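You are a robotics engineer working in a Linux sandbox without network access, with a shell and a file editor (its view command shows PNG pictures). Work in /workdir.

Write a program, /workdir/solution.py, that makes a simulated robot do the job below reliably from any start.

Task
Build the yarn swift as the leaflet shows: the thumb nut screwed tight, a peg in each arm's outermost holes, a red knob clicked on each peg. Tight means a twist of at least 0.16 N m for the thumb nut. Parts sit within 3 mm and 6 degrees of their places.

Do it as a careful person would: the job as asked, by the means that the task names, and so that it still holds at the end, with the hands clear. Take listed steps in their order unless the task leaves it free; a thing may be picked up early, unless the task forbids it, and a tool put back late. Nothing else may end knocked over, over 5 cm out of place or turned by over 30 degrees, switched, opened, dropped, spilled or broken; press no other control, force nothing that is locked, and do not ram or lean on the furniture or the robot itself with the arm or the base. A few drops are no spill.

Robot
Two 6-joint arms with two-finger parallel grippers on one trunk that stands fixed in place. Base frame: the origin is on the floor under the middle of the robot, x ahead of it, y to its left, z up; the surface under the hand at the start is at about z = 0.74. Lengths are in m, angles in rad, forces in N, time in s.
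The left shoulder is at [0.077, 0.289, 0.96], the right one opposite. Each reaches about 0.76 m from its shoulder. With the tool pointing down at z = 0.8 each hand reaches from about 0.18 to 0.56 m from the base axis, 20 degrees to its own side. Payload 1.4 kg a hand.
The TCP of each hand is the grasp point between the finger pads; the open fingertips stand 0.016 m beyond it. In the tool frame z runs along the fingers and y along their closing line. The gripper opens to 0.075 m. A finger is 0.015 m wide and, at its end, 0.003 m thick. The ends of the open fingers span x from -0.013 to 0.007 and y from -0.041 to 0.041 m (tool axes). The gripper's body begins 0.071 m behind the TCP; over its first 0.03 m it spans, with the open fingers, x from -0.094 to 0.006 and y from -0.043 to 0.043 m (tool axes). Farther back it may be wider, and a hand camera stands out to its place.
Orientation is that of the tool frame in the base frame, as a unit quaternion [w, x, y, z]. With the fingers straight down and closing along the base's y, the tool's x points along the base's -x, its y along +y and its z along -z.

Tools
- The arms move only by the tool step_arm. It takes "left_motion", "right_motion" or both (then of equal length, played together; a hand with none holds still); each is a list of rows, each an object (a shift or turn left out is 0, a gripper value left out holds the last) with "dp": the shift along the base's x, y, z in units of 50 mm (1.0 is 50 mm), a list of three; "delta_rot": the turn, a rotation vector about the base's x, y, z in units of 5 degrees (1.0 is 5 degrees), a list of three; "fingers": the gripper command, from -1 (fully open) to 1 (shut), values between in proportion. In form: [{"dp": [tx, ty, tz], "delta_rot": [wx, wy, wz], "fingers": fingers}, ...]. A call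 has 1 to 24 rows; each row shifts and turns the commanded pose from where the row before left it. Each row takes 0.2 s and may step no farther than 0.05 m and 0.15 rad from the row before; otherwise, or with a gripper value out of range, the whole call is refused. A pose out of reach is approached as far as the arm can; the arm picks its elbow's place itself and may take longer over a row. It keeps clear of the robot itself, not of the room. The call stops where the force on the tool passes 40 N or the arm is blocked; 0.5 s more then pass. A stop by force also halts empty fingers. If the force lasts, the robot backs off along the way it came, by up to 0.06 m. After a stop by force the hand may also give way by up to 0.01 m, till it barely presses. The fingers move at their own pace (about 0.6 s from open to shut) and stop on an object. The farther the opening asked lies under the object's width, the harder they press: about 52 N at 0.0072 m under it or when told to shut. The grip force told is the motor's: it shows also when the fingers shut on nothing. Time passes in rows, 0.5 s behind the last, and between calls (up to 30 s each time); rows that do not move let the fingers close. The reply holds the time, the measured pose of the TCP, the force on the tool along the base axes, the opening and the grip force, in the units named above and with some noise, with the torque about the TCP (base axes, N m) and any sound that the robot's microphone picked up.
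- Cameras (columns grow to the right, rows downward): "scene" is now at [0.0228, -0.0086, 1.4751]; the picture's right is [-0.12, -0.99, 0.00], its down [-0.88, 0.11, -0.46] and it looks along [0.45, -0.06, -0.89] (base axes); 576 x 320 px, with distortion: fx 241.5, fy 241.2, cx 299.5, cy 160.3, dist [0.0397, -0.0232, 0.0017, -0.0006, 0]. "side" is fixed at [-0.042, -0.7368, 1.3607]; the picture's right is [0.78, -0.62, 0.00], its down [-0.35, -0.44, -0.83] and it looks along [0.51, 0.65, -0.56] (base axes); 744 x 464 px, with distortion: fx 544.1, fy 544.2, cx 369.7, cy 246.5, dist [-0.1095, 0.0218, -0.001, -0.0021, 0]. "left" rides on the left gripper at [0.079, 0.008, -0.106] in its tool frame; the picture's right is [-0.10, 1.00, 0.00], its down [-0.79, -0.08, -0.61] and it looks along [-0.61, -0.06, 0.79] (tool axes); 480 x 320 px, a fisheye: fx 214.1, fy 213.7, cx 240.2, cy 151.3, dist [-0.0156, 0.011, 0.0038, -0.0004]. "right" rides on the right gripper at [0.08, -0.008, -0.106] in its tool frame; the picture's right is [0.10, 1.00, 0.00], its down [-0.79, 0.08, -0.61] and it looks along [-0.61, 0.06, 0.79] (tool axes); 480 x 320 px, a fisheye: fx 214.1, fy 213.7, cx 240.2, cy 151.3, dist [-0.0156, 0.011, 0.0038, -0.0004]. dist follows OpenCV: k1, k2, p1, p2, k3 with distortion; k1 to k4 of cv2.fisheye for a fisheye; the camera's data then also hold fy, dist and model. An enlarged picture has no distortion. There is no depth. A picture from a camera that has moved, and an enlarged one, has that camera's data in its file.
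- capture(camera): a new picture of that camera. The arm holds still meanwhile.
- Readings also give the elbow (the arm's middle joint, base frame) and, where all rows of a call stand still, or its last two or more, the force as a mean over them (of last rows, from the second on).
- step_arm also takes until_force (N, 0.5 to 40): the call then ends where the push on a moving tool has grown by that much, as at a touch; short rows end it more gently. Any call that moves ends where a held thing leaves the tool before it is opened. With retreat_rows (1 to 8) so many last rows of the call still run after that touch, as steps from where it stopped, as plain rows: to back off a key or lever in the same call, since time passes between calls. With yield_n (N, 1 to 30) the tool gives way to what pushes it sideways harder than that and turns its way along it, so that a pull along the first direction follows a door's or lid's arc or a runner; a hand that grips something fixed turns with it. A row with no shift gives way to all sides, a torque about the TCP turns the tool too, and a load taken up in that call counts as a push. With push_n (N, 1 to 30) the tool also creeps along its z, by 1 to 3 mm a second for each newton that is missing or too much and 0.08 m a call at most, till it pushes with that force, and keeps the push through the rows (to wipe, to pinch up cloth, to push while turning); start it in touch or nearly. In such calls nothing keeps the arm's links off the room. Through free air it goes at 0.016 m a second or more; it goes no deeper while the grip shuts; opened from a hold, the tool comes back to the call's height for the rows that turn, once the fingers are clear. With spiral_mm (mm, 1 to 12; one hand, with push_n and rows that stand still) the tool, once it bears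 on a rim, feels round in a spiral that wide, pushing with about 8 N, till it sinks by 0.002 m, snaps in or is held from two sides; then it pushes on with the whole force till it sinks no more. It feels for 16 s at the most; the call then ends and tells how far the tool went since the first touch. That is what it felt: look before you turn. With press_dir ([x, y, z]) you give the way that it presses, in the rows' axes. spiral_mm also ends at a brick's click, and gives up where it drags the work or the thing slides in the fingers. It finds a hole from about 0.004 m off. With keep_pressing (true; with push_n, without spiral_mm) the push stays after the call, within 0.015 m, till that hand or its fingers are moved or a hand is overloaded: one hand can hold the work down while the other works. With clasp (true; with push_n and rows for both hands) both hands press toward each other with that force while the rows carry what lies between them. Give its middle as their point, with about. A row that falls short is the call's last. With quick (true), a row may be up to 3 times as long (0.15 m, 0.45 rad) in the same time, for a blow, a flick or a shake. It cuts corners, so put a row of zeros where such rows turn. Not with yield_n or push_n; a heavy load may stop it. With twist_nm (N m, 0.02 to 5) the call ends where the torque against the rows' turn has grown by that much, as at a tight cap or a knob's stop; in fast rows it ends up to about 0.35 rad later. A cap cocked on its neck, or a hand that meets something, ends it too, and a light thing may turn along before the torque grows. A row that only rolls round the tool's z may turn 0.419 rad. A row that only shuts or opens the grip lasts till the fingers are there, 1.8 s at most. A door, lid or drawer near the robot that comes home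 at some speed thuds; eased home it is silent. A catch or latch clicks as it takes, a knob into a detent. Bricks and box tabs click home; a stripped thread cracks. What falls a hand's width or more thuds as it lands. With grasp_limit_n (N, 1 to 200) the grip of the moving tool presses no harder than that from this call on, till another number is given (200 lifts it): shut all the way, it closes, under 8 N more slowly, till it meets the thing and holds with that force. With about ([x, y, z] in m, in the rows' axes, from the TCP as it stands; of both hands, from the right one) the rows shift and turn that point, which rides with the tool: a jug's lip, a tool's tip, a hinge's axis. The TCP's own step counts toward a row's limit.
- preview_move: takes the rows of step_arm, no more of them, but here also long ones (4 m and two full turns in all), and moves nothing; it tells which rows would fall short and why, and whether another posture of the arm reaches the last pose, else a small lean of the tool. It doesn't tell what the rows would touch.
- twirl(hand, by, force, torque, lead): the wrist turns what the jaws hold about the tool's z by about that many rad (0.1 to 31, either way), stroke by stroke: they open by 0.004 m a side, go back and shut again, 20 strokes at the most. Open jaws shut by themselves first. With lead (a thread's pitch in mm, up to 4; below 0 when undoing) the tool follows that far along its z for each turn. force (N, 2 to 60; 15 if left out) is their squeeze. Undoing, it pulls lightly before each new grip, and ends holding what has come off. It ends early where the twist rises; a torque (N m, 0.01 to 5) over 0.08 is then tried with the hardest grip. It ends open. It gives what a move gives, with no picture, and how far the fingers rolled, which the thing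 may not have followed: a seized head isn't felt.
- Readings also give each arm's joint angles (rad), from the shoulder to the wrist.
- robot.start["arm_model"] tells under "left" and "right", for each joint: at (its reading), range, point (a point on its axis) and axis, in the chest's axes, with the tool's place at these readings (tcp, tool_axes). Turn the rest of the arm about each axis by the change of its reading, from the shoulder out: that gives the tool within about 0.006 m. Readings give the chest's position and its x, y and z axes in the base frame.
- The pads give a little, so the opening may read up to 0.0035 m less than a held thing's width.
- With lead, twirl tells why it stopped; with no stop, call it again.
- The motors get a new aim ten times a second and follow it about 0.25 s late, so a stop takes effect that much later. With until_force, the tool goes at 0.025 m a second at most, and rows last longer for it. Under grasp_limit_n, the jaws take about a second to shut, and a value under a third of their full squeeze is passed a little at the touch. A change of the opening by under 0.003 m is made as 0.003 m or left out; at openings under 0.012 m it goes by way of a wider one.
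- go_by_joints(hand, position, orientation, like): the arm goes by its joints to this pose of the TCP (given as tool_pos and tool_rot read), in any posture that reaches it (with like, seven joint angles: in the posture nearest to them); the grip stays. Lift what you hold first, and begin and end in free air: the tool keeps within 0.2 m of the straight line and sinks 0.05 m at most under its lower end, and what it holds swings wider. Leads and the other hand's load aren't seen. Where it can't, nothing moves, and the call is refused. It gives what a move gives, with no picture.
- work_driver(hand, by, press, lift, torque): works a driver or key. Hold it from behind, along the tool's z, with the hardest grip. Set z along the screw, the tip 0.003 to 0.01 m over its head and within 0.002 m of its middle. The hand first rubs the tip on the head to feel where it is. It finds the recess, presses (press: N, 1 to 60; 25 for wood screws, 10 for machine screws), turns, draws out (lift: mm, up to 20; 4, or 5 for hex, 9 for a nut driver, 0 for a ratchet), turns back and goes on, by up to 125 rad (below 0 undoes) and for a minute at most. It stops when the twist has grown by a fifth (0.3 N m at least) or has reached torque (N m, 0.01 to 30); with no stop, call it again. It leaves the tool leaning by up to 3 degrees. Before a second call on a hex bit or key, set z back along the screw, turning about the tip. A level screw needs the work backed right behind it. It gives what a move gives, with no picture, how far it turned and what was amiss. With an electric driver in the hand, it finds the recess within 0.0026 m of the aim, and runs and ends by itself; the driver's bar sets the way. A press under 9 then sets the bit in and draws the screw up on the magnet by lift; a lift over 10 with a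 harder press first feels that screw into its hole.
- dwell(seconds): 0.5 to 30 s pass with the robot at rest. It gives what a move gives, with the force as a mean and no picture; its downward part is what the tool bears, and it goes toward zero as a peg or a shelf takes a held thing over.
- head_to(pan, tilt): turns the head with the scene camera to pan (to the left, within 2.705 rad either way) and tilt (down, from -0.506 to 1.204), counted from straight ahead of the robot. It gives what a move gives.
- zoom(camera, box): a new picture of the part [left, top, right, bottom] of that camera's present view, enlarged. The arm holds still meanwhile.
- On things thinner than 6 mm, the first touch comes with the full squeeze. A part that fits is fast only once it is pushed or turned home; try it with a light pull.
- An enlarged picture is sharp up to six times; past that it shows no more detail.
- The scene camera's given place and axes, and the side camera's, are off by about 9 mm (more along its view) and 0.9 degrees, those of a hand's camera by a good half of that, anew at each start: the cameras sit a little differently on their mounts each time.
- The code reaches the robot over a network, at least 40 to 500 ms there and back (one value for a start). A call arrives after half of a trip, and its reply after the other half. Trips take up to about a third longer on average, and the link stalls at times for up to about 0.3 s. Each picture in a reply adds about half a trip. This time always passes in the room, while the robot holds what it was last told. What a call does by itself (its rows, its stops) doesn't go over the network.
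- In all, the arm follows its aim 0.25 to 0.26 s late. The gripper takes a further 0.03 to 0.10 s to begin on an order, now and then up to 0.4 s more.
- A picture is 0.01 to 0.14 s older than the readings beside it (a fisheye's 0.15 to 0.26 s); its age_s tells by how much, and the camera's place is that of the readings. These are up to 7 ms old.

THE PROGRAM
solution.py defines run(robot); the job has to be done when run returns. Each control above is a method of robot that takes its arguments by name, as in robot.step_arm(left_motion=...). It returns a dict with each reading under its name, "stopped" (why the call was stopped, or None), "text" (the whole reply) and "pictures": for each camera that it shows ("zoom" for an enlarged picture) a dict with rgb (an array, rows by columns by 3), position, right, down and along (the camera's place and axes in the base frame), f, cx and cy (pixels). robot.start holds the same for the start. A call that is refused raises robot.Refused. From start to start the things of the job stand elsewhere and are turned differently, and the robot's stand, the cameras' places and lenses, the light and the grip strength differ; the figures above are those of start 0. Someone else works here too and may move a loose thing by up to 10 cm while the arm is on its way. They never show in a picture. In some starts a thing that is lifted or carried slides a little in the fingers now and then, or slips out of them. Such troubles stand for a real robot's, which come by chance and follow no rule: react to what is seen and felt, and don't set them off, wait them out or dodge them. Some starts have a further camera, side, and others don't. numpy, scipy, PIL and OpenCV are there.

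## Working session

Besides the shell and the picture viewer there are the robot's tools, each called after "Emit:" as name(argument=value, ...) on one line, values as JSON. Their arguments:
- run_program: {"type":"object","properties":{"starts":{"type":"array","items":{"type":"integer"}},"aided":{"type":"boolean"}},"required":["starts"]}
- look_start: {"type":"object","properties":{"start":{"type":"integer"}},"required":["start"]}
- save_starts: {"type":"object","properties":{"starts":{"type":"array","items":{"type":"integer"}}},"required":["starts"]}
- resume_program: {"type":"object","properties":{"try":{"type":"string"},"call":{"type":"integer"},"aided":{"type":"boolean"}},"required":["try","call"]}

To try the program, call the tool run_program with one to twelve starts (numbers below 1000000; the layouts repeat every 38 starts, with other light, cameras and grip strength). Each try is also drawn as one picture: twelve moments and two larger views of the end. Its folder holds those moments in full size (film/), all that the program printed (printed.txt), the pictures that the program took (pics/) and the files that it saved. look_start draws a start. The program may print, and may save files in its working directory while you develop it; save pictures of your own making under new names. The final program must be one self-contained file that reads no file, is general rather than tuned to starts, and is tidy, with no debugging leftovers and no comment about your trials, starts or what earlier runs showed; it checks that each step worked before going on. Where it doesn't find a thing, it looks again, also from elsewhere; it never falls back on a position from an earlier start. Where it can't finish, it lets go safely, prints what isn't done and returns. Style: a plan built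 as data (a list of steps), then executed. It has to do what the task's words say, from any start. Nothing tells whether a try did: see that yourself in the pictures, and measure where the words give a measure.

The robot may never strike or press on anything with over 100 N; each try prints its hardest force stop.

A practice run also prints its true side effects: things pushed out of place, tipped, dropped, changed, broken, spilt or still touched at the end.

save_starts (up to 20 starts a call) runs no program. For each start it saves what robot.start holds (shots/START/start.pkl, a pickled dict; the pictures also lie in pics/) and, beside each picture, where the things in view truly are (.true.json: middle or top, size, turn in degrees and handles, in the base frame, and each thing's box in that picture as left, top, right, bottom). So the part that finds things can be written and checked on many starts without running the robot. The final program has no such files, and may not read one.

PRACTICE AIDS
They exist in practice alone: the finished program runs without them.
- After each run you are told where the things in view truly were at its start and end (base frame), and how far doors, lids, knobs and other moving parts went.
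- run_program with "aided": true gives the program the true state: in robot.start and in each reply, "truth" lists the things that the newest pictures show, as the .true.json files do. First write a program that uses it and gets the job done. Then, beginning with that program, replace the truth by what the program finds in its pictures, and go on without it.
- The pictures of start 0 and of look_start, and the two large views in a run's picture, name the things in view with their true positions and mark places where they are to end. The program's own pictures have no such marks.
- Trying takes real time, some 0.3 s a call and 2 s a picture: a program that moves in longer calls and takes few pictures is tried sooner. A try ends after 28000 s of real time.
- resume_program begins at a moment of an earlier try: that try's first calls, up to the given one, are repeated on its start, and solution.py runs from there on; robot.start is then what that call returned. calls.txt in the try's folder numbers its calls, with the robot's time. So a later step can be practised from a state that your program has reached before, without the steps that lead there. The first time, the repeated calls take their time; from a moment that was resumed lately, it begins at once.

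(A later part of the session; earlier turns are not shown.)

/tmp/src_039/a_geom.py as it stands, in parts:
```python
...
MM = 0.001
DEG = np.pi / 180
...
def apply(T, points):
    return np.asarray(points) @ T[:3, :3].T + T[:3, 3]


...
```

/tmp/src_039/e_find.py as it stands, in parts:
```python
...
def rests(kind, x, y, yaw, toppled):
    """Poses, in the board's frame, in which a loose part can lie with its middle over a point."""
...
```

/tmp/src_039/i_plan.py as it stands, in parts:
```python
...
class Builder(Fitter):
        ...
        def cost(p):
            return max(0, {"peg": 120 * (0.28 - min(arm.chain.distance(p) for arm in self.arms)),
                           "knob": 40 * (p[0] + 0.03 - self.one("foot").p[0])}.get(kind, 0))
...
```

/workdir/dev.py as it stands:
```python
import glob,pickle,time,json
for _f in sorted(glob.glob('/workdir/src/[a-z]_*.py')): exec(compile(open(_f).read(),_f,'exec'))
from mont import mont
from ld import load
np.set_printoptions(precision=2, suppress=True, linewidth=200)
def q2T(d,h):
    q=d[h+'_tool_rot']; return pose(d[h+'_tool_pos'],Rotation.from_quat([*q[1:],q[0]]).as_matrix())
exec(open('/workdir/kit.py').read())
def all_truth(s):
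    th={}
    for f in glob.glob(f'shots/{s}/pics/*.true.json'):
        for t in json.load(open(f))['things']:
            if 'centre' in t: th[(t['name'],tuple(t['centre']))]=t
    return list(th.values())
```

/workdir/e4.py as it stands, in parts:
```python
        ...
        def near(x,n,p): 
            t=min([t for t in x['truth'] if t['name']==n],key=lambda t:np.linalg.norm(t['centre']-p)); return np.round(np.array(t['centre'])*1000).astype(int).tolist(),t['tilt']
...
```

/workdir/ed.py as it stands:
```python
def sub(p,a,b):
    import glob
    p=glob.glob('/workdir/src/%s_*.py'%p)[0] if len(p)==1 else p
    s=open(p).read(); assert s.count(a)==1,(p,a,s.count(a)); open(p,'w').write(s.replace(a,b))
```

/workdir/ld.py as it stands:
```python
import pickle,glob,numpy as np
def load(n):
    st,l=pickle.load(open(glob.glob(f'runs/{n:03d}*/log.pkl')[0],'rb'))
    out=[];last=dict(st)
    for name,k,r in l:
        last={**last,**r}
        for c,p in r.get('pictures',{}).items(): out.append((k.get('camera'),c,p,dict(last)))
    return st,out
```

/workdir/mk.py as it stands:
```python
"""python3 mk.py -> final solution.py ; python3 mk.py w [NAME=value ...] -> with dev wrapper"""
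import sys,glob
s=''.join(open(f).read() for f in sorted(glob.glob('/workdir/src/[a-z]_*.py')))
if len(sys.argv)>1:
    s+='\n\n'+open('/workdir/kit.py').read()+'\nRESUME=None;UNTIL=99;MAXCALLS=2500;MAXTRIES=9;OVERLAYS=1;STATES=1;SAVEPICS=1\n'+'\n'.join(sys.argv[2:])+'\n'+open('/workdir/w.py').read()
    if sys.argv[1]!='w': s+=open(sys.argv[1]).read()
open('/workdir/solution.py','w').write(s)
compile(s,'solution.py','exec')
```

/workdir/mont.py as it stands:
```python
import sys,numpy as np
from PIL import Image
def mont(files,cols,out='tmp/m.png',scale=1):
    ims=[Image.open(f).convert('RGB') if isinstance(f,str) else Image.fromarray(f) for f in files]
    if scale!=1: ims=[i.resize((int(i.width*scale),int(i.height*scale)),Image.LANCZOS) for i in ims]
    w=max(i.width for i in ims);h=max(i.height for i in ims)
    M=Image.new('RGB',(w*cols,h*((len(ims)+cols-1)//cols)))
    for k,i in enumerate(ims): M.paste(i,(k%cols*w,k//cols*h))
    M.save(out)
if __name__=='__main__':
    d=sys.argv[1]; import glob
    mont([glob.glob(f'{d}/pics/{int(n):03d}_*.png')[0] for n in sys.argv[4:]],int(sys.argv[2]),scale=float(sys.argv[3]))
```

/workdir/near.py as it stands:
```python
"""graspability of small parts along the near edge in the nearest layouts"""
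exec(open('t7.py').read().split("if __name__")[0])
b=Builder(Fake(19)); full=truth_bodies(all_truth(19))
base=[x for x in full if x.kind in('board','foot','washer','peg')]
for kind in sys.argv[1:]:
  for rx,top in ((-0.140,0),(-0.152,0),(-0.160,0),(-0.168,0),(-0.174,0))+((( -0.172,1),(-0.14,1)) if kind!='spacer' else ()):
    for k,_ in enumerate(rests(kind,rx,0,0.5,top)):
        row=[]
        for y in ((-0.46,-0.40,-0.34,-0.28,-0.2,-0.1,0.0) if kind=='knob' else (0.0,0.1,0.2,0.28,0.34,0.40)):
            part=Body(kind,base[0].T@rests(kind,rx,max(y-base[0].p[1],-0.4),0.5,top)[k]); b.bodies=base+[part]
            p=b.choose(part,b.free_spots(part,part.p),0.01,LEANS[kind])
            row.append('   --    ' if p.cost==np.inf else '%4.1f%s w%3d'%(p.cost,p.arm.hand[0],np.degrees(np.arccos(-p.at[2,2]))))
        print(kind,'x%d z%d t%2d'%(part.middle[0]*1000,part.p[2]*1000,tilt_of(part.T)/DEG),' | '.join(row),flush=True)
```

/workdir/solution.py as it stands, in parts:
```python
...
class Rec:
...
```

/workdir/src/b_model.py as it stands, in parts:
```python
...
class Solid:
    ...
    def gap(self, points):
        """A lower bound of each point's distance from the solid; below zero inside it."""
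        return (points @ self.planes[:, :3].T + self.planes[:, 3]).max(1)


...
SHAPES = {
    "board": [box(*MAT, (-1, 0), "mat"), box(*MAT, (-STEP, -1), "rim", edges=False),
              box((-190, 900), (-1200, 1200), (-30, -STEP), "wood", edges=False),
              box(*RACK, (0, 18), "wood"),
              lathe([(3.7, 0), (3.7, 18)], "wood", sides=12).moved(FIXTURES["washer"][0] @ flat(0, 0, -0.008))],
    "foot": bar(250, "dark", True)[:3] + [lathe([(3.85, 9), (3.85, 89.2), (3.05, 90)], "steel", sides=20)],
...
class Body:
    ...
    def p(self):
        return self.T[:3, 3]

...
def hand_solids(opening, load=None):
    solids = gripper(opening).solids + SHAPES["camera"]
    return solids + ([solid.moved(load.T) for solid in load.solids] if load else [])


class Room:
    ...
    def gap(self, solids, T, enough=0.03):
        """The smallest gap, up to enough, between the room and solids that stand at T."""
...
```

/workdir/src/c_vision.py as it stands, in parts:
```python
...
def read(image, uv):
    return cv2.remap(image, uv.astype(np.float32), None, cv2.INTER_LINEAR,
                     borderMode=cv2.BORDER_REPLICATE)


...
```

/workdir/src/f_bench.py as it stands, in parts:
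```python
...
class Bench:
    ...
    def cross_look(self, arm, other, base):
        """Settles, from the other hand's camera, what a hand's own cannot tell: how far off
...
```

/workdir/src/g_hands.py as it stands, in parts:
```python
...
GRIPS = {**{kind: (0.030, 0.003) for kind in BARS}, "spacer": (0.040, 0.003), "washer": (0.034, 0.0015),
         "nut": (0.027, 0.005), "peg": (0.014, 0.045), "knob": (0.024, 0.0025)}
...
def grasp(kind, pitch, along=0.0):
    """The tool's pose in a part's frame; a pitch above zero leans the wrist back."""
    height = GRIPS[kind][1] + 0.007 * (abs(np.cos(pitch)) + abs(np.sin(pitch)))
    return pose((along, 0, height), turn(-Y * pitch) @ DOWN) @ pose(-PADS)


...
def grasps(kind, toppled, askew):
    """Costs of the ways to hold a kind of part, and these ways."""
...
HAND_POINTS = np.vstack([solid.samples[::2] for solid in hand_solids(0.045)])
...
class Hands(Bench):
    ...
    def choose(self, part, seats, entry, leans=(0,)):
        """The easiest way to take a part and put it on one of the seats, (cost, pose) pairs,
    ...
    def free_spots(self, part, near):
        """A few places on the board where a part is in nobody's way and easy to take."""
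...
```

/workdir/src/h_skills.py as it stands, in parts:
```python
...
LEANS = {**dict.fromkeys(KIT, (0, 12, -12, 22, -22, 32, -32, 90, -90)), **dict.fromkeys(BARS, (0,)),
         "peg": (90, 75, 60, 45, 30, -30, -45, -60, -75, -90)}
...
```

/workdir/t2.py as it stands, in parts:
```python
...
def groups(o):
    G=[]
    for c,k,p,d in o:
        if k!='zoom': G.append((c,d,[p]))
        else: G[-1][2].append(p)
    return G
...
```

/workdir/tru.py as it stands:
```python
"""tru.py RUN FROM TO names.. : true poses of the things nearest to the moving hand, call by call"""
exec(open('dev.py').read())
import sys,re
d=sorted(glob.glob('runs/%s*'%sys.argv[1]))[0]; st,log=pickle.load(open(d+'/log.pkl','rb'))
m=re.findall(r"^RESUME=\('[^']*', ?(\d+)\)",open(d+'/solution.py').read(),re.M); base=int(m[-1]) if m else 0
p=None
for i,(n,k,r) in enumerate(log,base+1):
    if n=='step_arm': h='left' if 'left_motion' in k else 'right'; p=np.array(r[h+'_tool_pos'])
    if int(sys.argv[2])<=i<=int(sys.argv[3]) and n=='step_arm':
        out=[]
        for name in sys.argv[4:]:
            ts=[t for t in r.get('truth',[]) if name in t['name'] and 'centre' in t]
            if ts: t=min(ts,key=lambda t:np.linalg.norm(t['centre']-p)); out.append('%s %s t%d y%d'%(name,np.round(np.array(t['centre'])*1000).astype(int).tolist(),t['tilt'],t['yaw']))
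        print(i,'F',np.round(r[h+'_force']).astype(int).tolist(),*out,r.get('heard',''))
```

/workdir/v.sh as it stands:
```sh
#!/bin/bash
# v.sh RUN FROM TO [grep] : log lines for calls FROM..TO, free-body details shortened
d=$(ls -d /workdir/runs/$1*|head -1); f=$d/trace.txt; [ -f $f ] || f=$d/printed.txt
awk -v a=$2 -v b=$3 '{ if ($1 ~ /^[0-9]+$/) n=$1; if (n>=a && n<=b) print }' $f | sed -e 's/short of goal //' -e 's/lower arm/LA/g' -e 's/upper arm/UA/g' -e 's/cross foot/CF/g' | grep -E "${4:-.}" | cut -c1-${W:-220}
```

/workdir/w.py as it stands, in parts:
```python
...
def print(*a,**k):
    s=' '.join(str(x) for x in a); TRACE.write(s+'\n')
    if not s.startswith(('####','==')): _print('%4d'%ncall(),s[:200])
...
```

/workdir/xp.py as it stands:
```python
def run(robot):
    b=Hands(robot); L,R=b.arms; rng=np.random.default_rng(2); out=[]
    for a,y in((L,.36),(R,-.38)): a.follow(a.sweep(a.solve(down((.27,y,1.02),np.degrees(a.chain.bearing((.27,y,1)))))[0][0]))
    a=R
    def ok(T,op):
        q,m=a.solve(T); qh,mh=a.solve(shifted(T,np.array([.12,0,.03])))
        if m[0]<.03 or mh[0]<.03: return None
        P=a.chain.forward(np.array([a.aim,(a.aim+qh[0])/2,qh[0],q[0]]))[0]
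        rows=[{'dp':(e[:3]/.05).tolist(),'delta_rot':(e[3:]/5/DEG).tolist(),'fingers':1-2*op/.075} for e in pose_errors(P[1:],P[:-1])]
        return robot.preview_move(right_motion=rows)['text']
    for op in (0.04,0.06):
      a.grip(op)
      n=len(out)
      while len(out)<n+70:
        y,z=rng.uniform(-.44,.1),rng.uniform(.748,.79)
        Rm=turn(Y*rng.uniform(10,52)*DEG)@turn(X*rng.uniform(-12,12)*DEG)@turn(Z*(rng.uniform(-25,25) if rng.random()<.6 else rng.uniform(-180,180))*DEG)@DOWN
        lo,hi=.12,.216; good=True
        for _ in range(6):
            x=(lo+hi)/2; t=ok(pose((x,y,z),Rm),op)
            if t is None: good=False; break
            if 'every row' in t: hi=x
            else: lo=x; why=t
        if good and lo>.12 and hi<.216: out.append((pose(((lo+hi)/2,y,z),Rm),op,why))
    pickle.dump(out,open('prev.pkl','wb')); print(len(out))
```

```bash
cd /workdir && W=200 ./v.sh 041_start19 150 215 | sed -E 's/\| (UA|foot) [^|]*//g' | grep -v checkpoint | head -70; python3 tru.py 041_start19 158 172 "swift arm"
```

```text
 150   trim 5 x [-0 2 -16 0 -2 0] -> [0.5 0.2 0.9 0.8 -2.8 1.4] left 0.9
 151   look [0.4 -0.6 1.1 0.1 0 0] board 1.00 | washer [0.1 0.1 -0.2 0.3 -0.3 0] 0.97/64  
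 151   trim 0 x [0.1 0.5 0 0.3 -2.8 1.4] -> [0.1 0.5 0 0.3 -2.8 1.4] left 0.9
 152  soft  [-0.4 -0.2 -1.4 -0.3 0.4 0] F [-3.3 -2.7 0.4] tz -0.04 open 0.0322
 152  slide_down right  
 153   soft  [0.7 0.6 -0.7 -0.5 -0.3 0.2] F [4.1 2.7 -0.8] tz -0.03 open 0.0322
 154   soft  [0.5 0.5 -9.3 -0.5 -0.2 0.3] F [-0.7 -1.2 7.2] tz 0.02 open 0.0322
 154   -> slide_down True
 154  let_go right 0.050
 155   grip 0.045 ->0.0451
 158  look [-1.5 0 -1.9 0.2 -0.3 0.1] board 0.92 
#### done: put the washer on the bolt 27 calls
 158 take <c7.3 left LA@[494, 168, 749] pitch 8 along -24 roll 0 tilt 0>
 159  travel right [260, -370, 1010] off [0.4 1.2 -2.1 0.8 0.7 -1.4]
 161  grip 0.046 ->0.0455
 161  travel left [494, 203, 818] off [0.3 -0.5 -0.8 0.3 0.4 0.2]
 161  inspect left LA@[494, 168, 749]
 163   look [1.9 3.0 4.2 0.6 -0.2 0.4] board 0.92 | LA [-0.7 0.7 0 0 0 0.2] 0.99/231 
 165  trim 1 x [0.6 -1.0 -3.9 -0.3 0 -0.2] -> [-0.2 -0.6 0.3 0.1 0.1 -0.3] left 0.3
 166  grip 0.000 ->0.0296
 166  forget LA@[495, 169, 749]
 167  -> take True
 167 insert left foot@[362, -39, 749] 
 168  !! left {'stopped': 'stopped in row 8 (left hand): the held thing left the tool; the commanded pose is now the measured one'}
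put the arm with its notch up on the bolt: the LA has left the fingers
 168 recover
 169  soft  [0.6 -0.1 0.8 -0.1 -0.1 -0.8] F [-1.3 1.4 -1.0] tz 0.10 open 0.0000
 170  grip 0.014 ->0.0141
 171  soft  [-2.3 1.4 -0.6 0.1 0.2 0] F [0.8 -0.6 -2.8] tz 0.01 open 0.0141
 172 travel left [260, 370, 1010] off [1.0 -2.0 -3.8 -0.3 0.6 0.3]
 175 forget knob@[171, -394, 740]
#### done: find the parts 4 calls
 175 survey LA
 178  find 0.55 | LA@[453, 75, 749] t0 0.86  MISSING
 178  view_from left -0.100 0.220 70
 179   travel left [300, 152, 929] off [2.5 2.1 7.0 -0.8 -1.4 -0.4]
 181   look [-1.2 -1.0 -1.6 -0.4 -0.2 -0.2] board 0.92 
 181  find 0.55 MISSING
 181  view_from right -0.100 0.220 70
 182   travel left [260, 370, 1010] off [-3.5 -0.5 -6.3 -0.8 1.8 0.2]
 183   travel right [300, -288, 929] off [-5.3 1.2 3.4 -1.1 -0.9 0.3]
 185   look [1.3 -1.8 0.5 0.1 -0.7 -0.2] board 0.66 
 185  find 0.55 MISSING
 185  view_from left -0.100 0.080 20
 186   travel right [260, -370, 1010] off [-3.2 -1.6 0.9 0 0.5 -0.7]
 187   travel left [300, 12, 929] off [-0.9 1.0 3.3 0.2 -0.8 0.2]
 189   look [0.8 -2.3 0.1 0.2 0.4 -0.3] board 0.84 
 189  find 0.55 MISSING
 189  view_from right -0.100 0.080 20
 190   travel left [260, 370, 1010] off [2.3 0.1 1.2 -0.2 -0.6 -0.2]
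 191   travel right [300, -148, 929] off [0.4 -0.8 0 -0.4 0.2 -0.9]
 193   look [0.4 2.5 1.4 0.4 0.4 0] board 0.81 
 193  find 0.55 MISSING
 193  view_from left -0.080 0.330 0
 194   travel right [260, -370, 1010] off [0 0.6 0.9 0 0.1 1.2]
 195   travel left [300, 262, 929] off [-3.8 -0.4 2.4 0.2 -0.1 -0.3]
 197   look [-2.1 1.6 -1.4 -0.4 -0.7 0.1] board 0.93 
 197  find 0.55 MISSING
 197  view_from right -0.080 0.330 0
 198   travel left [260, 370, 1010] off [0.3 -1.6 0.6 0.1 -0.2 -0.1]
 199   travel right [300, -398, 929] off [-1.5 -0.5 0.2 -0.2 -0.4 0.1]
 201   look [-1.3 -1.8 -2.3 0.3 -0.3 0] board 0.79 
 201  find 0.55 MISSING
 201  view_from left -0.020 0.250 -50
 202   travel right [260, -370, 1010] off [-1.5 -0.9 -2.3 0.1 0.4 0.4]
 203   travel left [311, 183, 929] off [-0.3 -0.8 -0.8 0.7 0.4 0.1]
 205   look [1.8 0.8 1.0 -0.2 0.4 0.1] board 0.91 
 205  find 0.55 MISSING
 205  view_from right -0.020 0.250 -50
 206   travel left [260, 370, 1010] off [2.1 2.1 0.6 0.1 -0.4 0]
159 F [3, -2, 3] 
160 F [-3, 2, 0] 
161 F [-2, 1, 2] 
164 F [0, 0, 2] 
165 F [-3, 0, 2] 
166 F [-3, 1, 3] 
167 F [0, 0, -3] 
168 F [0, 0, -3] 
169 F [-1, 1, -1] 
170 F [-1, 0, -2] 
171 F [1, -1, -3] 
172 F [4, 1, 2] 
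```

```bash
cd /workdir && python3 mk.py xp.py && tail -5 solution.py | cut -c1-120
```

```text
            if t is None: good=False; break
            if 'every row' in t: hi=x
            else: lo=x; why=t
        if good and lo>.12 and hi<.216: out.append((pose(((lo+hi)/2,y,z),Rm),op,why))
    pickle.dump(out,open('prev.pkl','wb')); print(len(out))
```

Emit:
run_program(starts=[19], aided=true)

```text
start 19: the program crashed; ended at 0 s after 0 calls; force stops 0; side effects: none; picture: runs/042_start19/film.png
truly, at the start (base frame, m): cross foot middle [0.405, 0.195, 0.758], turned -88.0 degrees; swift spacer middle [0.204, 0.217, 0.766], turned -108.0 degrees; thrust washer middle [0.325, 0.11, 0.76], turned -90.0 degrees; swift arm middle [0.497, 0.155, 0.758], turned -91.0 degrees; swift arm middle [0.475, -0.295, 0.758], turned -90.0 degrees; swift peg middle [0.39, -0.313, 0.796], turned -90.0 degrees; swift peg middle [0.39, -0.358, 0.796], turned -90.0 degrees; swift peg middle [0.39, -0.403, 0.796], turned -90.0 degrees; swift peg middle [0.39, -0.448, 0.796], turned -90.0 degrees; thumb nut middle [0.198, 0.036, 0.758], turned -103.0 degrees; peg knob middle [0.427, -0.468, 0.759], turned 136.0 degrees; peg knob middle [0.232, -0.262, 0.759], turned 58.0 degrees; peg knob middle [0.293, -0.329, 0.759], turned -37.0 degrees; peg knob middle [0.174, -0.404, 0.754], turned -58.0 degrees; swift foot middle [0.335, -0.08, 0.794], turned -45.0 degrees; swift project board middle [0.345, -0.08, 0.753], turned -90.0 degrees
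truly, at the end (base frame, m): cross foot middle [0.405, 0.195, 0.758], turned -88.0 degrees; swift spacer middle [0.204, 0.217, 0.766], turned -108.0 degrees; thrust washer middle [0.325, 0.11, 0.76], turned -90.0 degrees; swift arm middle [0.497, 0.155, 0.758], turned -91.0 degrees; swift arm middle [0.475, -0.295, 0.758], turned -90.0 degrees; swift peg middle [0.39, -0.313, 0.796], turned -90.0 degrees; swift peg middle [0.39, -0.358, 0.796], turned -90.0 degrees; swift peg middle [0.39, -0.403, 0.796], turned -90.0 degrees; swift peg middle [0.39, -0.448, 0.796], turned -90.0 degrees; thumb nut middle [0.198, 0.036, 0.758], turned -103.0 degrees; peg knob middle [0.427, -0.468, 0.759], turned 136.0 degrees; peg knob middle [0.232, -0.262, 0.759], turned 58.0 degrees; peg knob middle [0.293, -0.329, 0.759], turned -37.0 degrees; peg knob middle [0.174, -0.404, 0.754], turned -58.0 degrees; swift foot middle [0.335, -0.08, 0.794], turned -45.0 degrees; swift project board middle [0.345, -0.08, 0.753], turned -90.0 degrees
Traceback (most recent call last):
  File "solution.py", line 2450, in run
    for a,y in((L,.36),(R,-.38)): a.follow(a.sweep(a.solve(down((.27,y,1.02),np.degrees(a.chain.bearing((.27,y,1)))))[0][0]))
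                                  ~~~~~~~~^^^^^^^^^^^^^^^^^^^^^^^^^^^^^^^^^^^^^^^^^^^^^^^^^^^^^^^^^^^^^^^^^^^^^^^^^^^^^^^^^^^
  File "solution.py", line 2400, in _follow2
    r=_follow(a,path,grip,free,push,**k)
  File "solution.py", line 838, in follow
    reply = self.send(aims + aims[-1:] * 2, grip, **options)
  File "solution.py", line 2389, in _send2
    n=len(REC[0].log)
          ^^^^^^^^^^
AttributeError: 'NoneType' object has no attribute 'log'
```

```bash
cd /workdir && sed -i 's/^    b=Hands(robot); L,R=b.arms/    REC[0]=Rec(robot); b=Hands(REC[0]); L,R=b.arms/' xp.py && python3 mk.py xp.py && grep -c "REC\[0\]=Rec(robot); b=Hands" solution.py
```

```text
1
```

Emit:
run_program(starts=[19], aided=true)

```text
start 19: the program ran to its end; ended at 260 s after 901 calls; force stops 0; side effects: none; picture: runs/043_start19/film.png
truly, at the start (base frame, m): cross foot middle [0.405, 0.195, 0.758], turned -88.0 degrees; swift spacer middle [0.204, 0.217, 0.766], turned -108.0 degrees; thrust washer middle [0.325, 0.11, 0.76], turned -90.0 degrees; swift arm middle [0.497, 0.155, 0.758], turned -91.0 degrees; swift arm middle [0.475, -0.295, 0.758], turned -90.0 degrees; swift peg middle [0.39, -0.313, 0.796], turned -90.0 degrees; swift peg middle [0.39, -0.358, 0.796], turned -90.0 degrees; swift peg middle [0.39, -0.403, 0.796], turned -90.0 degrees; swift peg middle [0.39, -0.448, 0.796], turned -90.0 degrees; thumb nut middle [0.198, 0.036, 0.758], turned -103.0 degrees; peg knob middle [0.427, -0.468, 0.759], turned 136.0 degrees; peg knob middle [0.232, -0.262, 0.759], turned 58.0 degrees; peg knob middle [0.293, -0.329, 0.759], turned -37.0 degrees; peg knob middle [0.174, -0.404, 0.754], turned -58.0 degrees; swift foot middle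 [0.335, -0.08, 0.794], turned -45.0 degrees; swift project board middle [0.345, -0.08, 0.753], turned -90.0 degrees
truly, at the end (base frame, m): cross foot middle [0.405, 0.195, 0.758], turned -88.0 degrees; swift spacer middle [0.204, 0.217, 0.766], turned -108.0 degrees; thrust washer middle [0.325, 0.11, 0.76], turned -90.0 degrees; swift arm middle [0.497, 0.155, 0.758], turned -91.0 degrees; swift arm middle [0.475, -0.295, 0.758], turned -90.0 degrees; swift peg middle [0.39, -0.313, 0.796], turned -90.0 degrees; swift peg middle [0.39, -0.358, 0.796], turned -90.0 degrees; swift peg middle [0.39, -0.403, 0.796], turned -90.0 degrees; swift peg middle [0.39, -0.448, 0.796], turned -90.0 degrees; thumb nut middle [0.198, 0.036, 0.758], turned -103.0 degrees; peg knob middle [0.427, -0.468, 0.759], turned 136.0 degrees; peg knob middle [0.232, -0.262, 0.759], turned 58.0 degrees; peg knob middle [0.293, -0.329, 0.759], turned -37.0 degrees; peg knob middle [0.174, -0.404, 0.754], turned -58.0 degrees; swift foot middle [0.335, -0.08, 0.794], turned -45.0 degrees; swift project board middle [0.345, -0.08, 0.753], turned -90.0 degrees
   4 140
```

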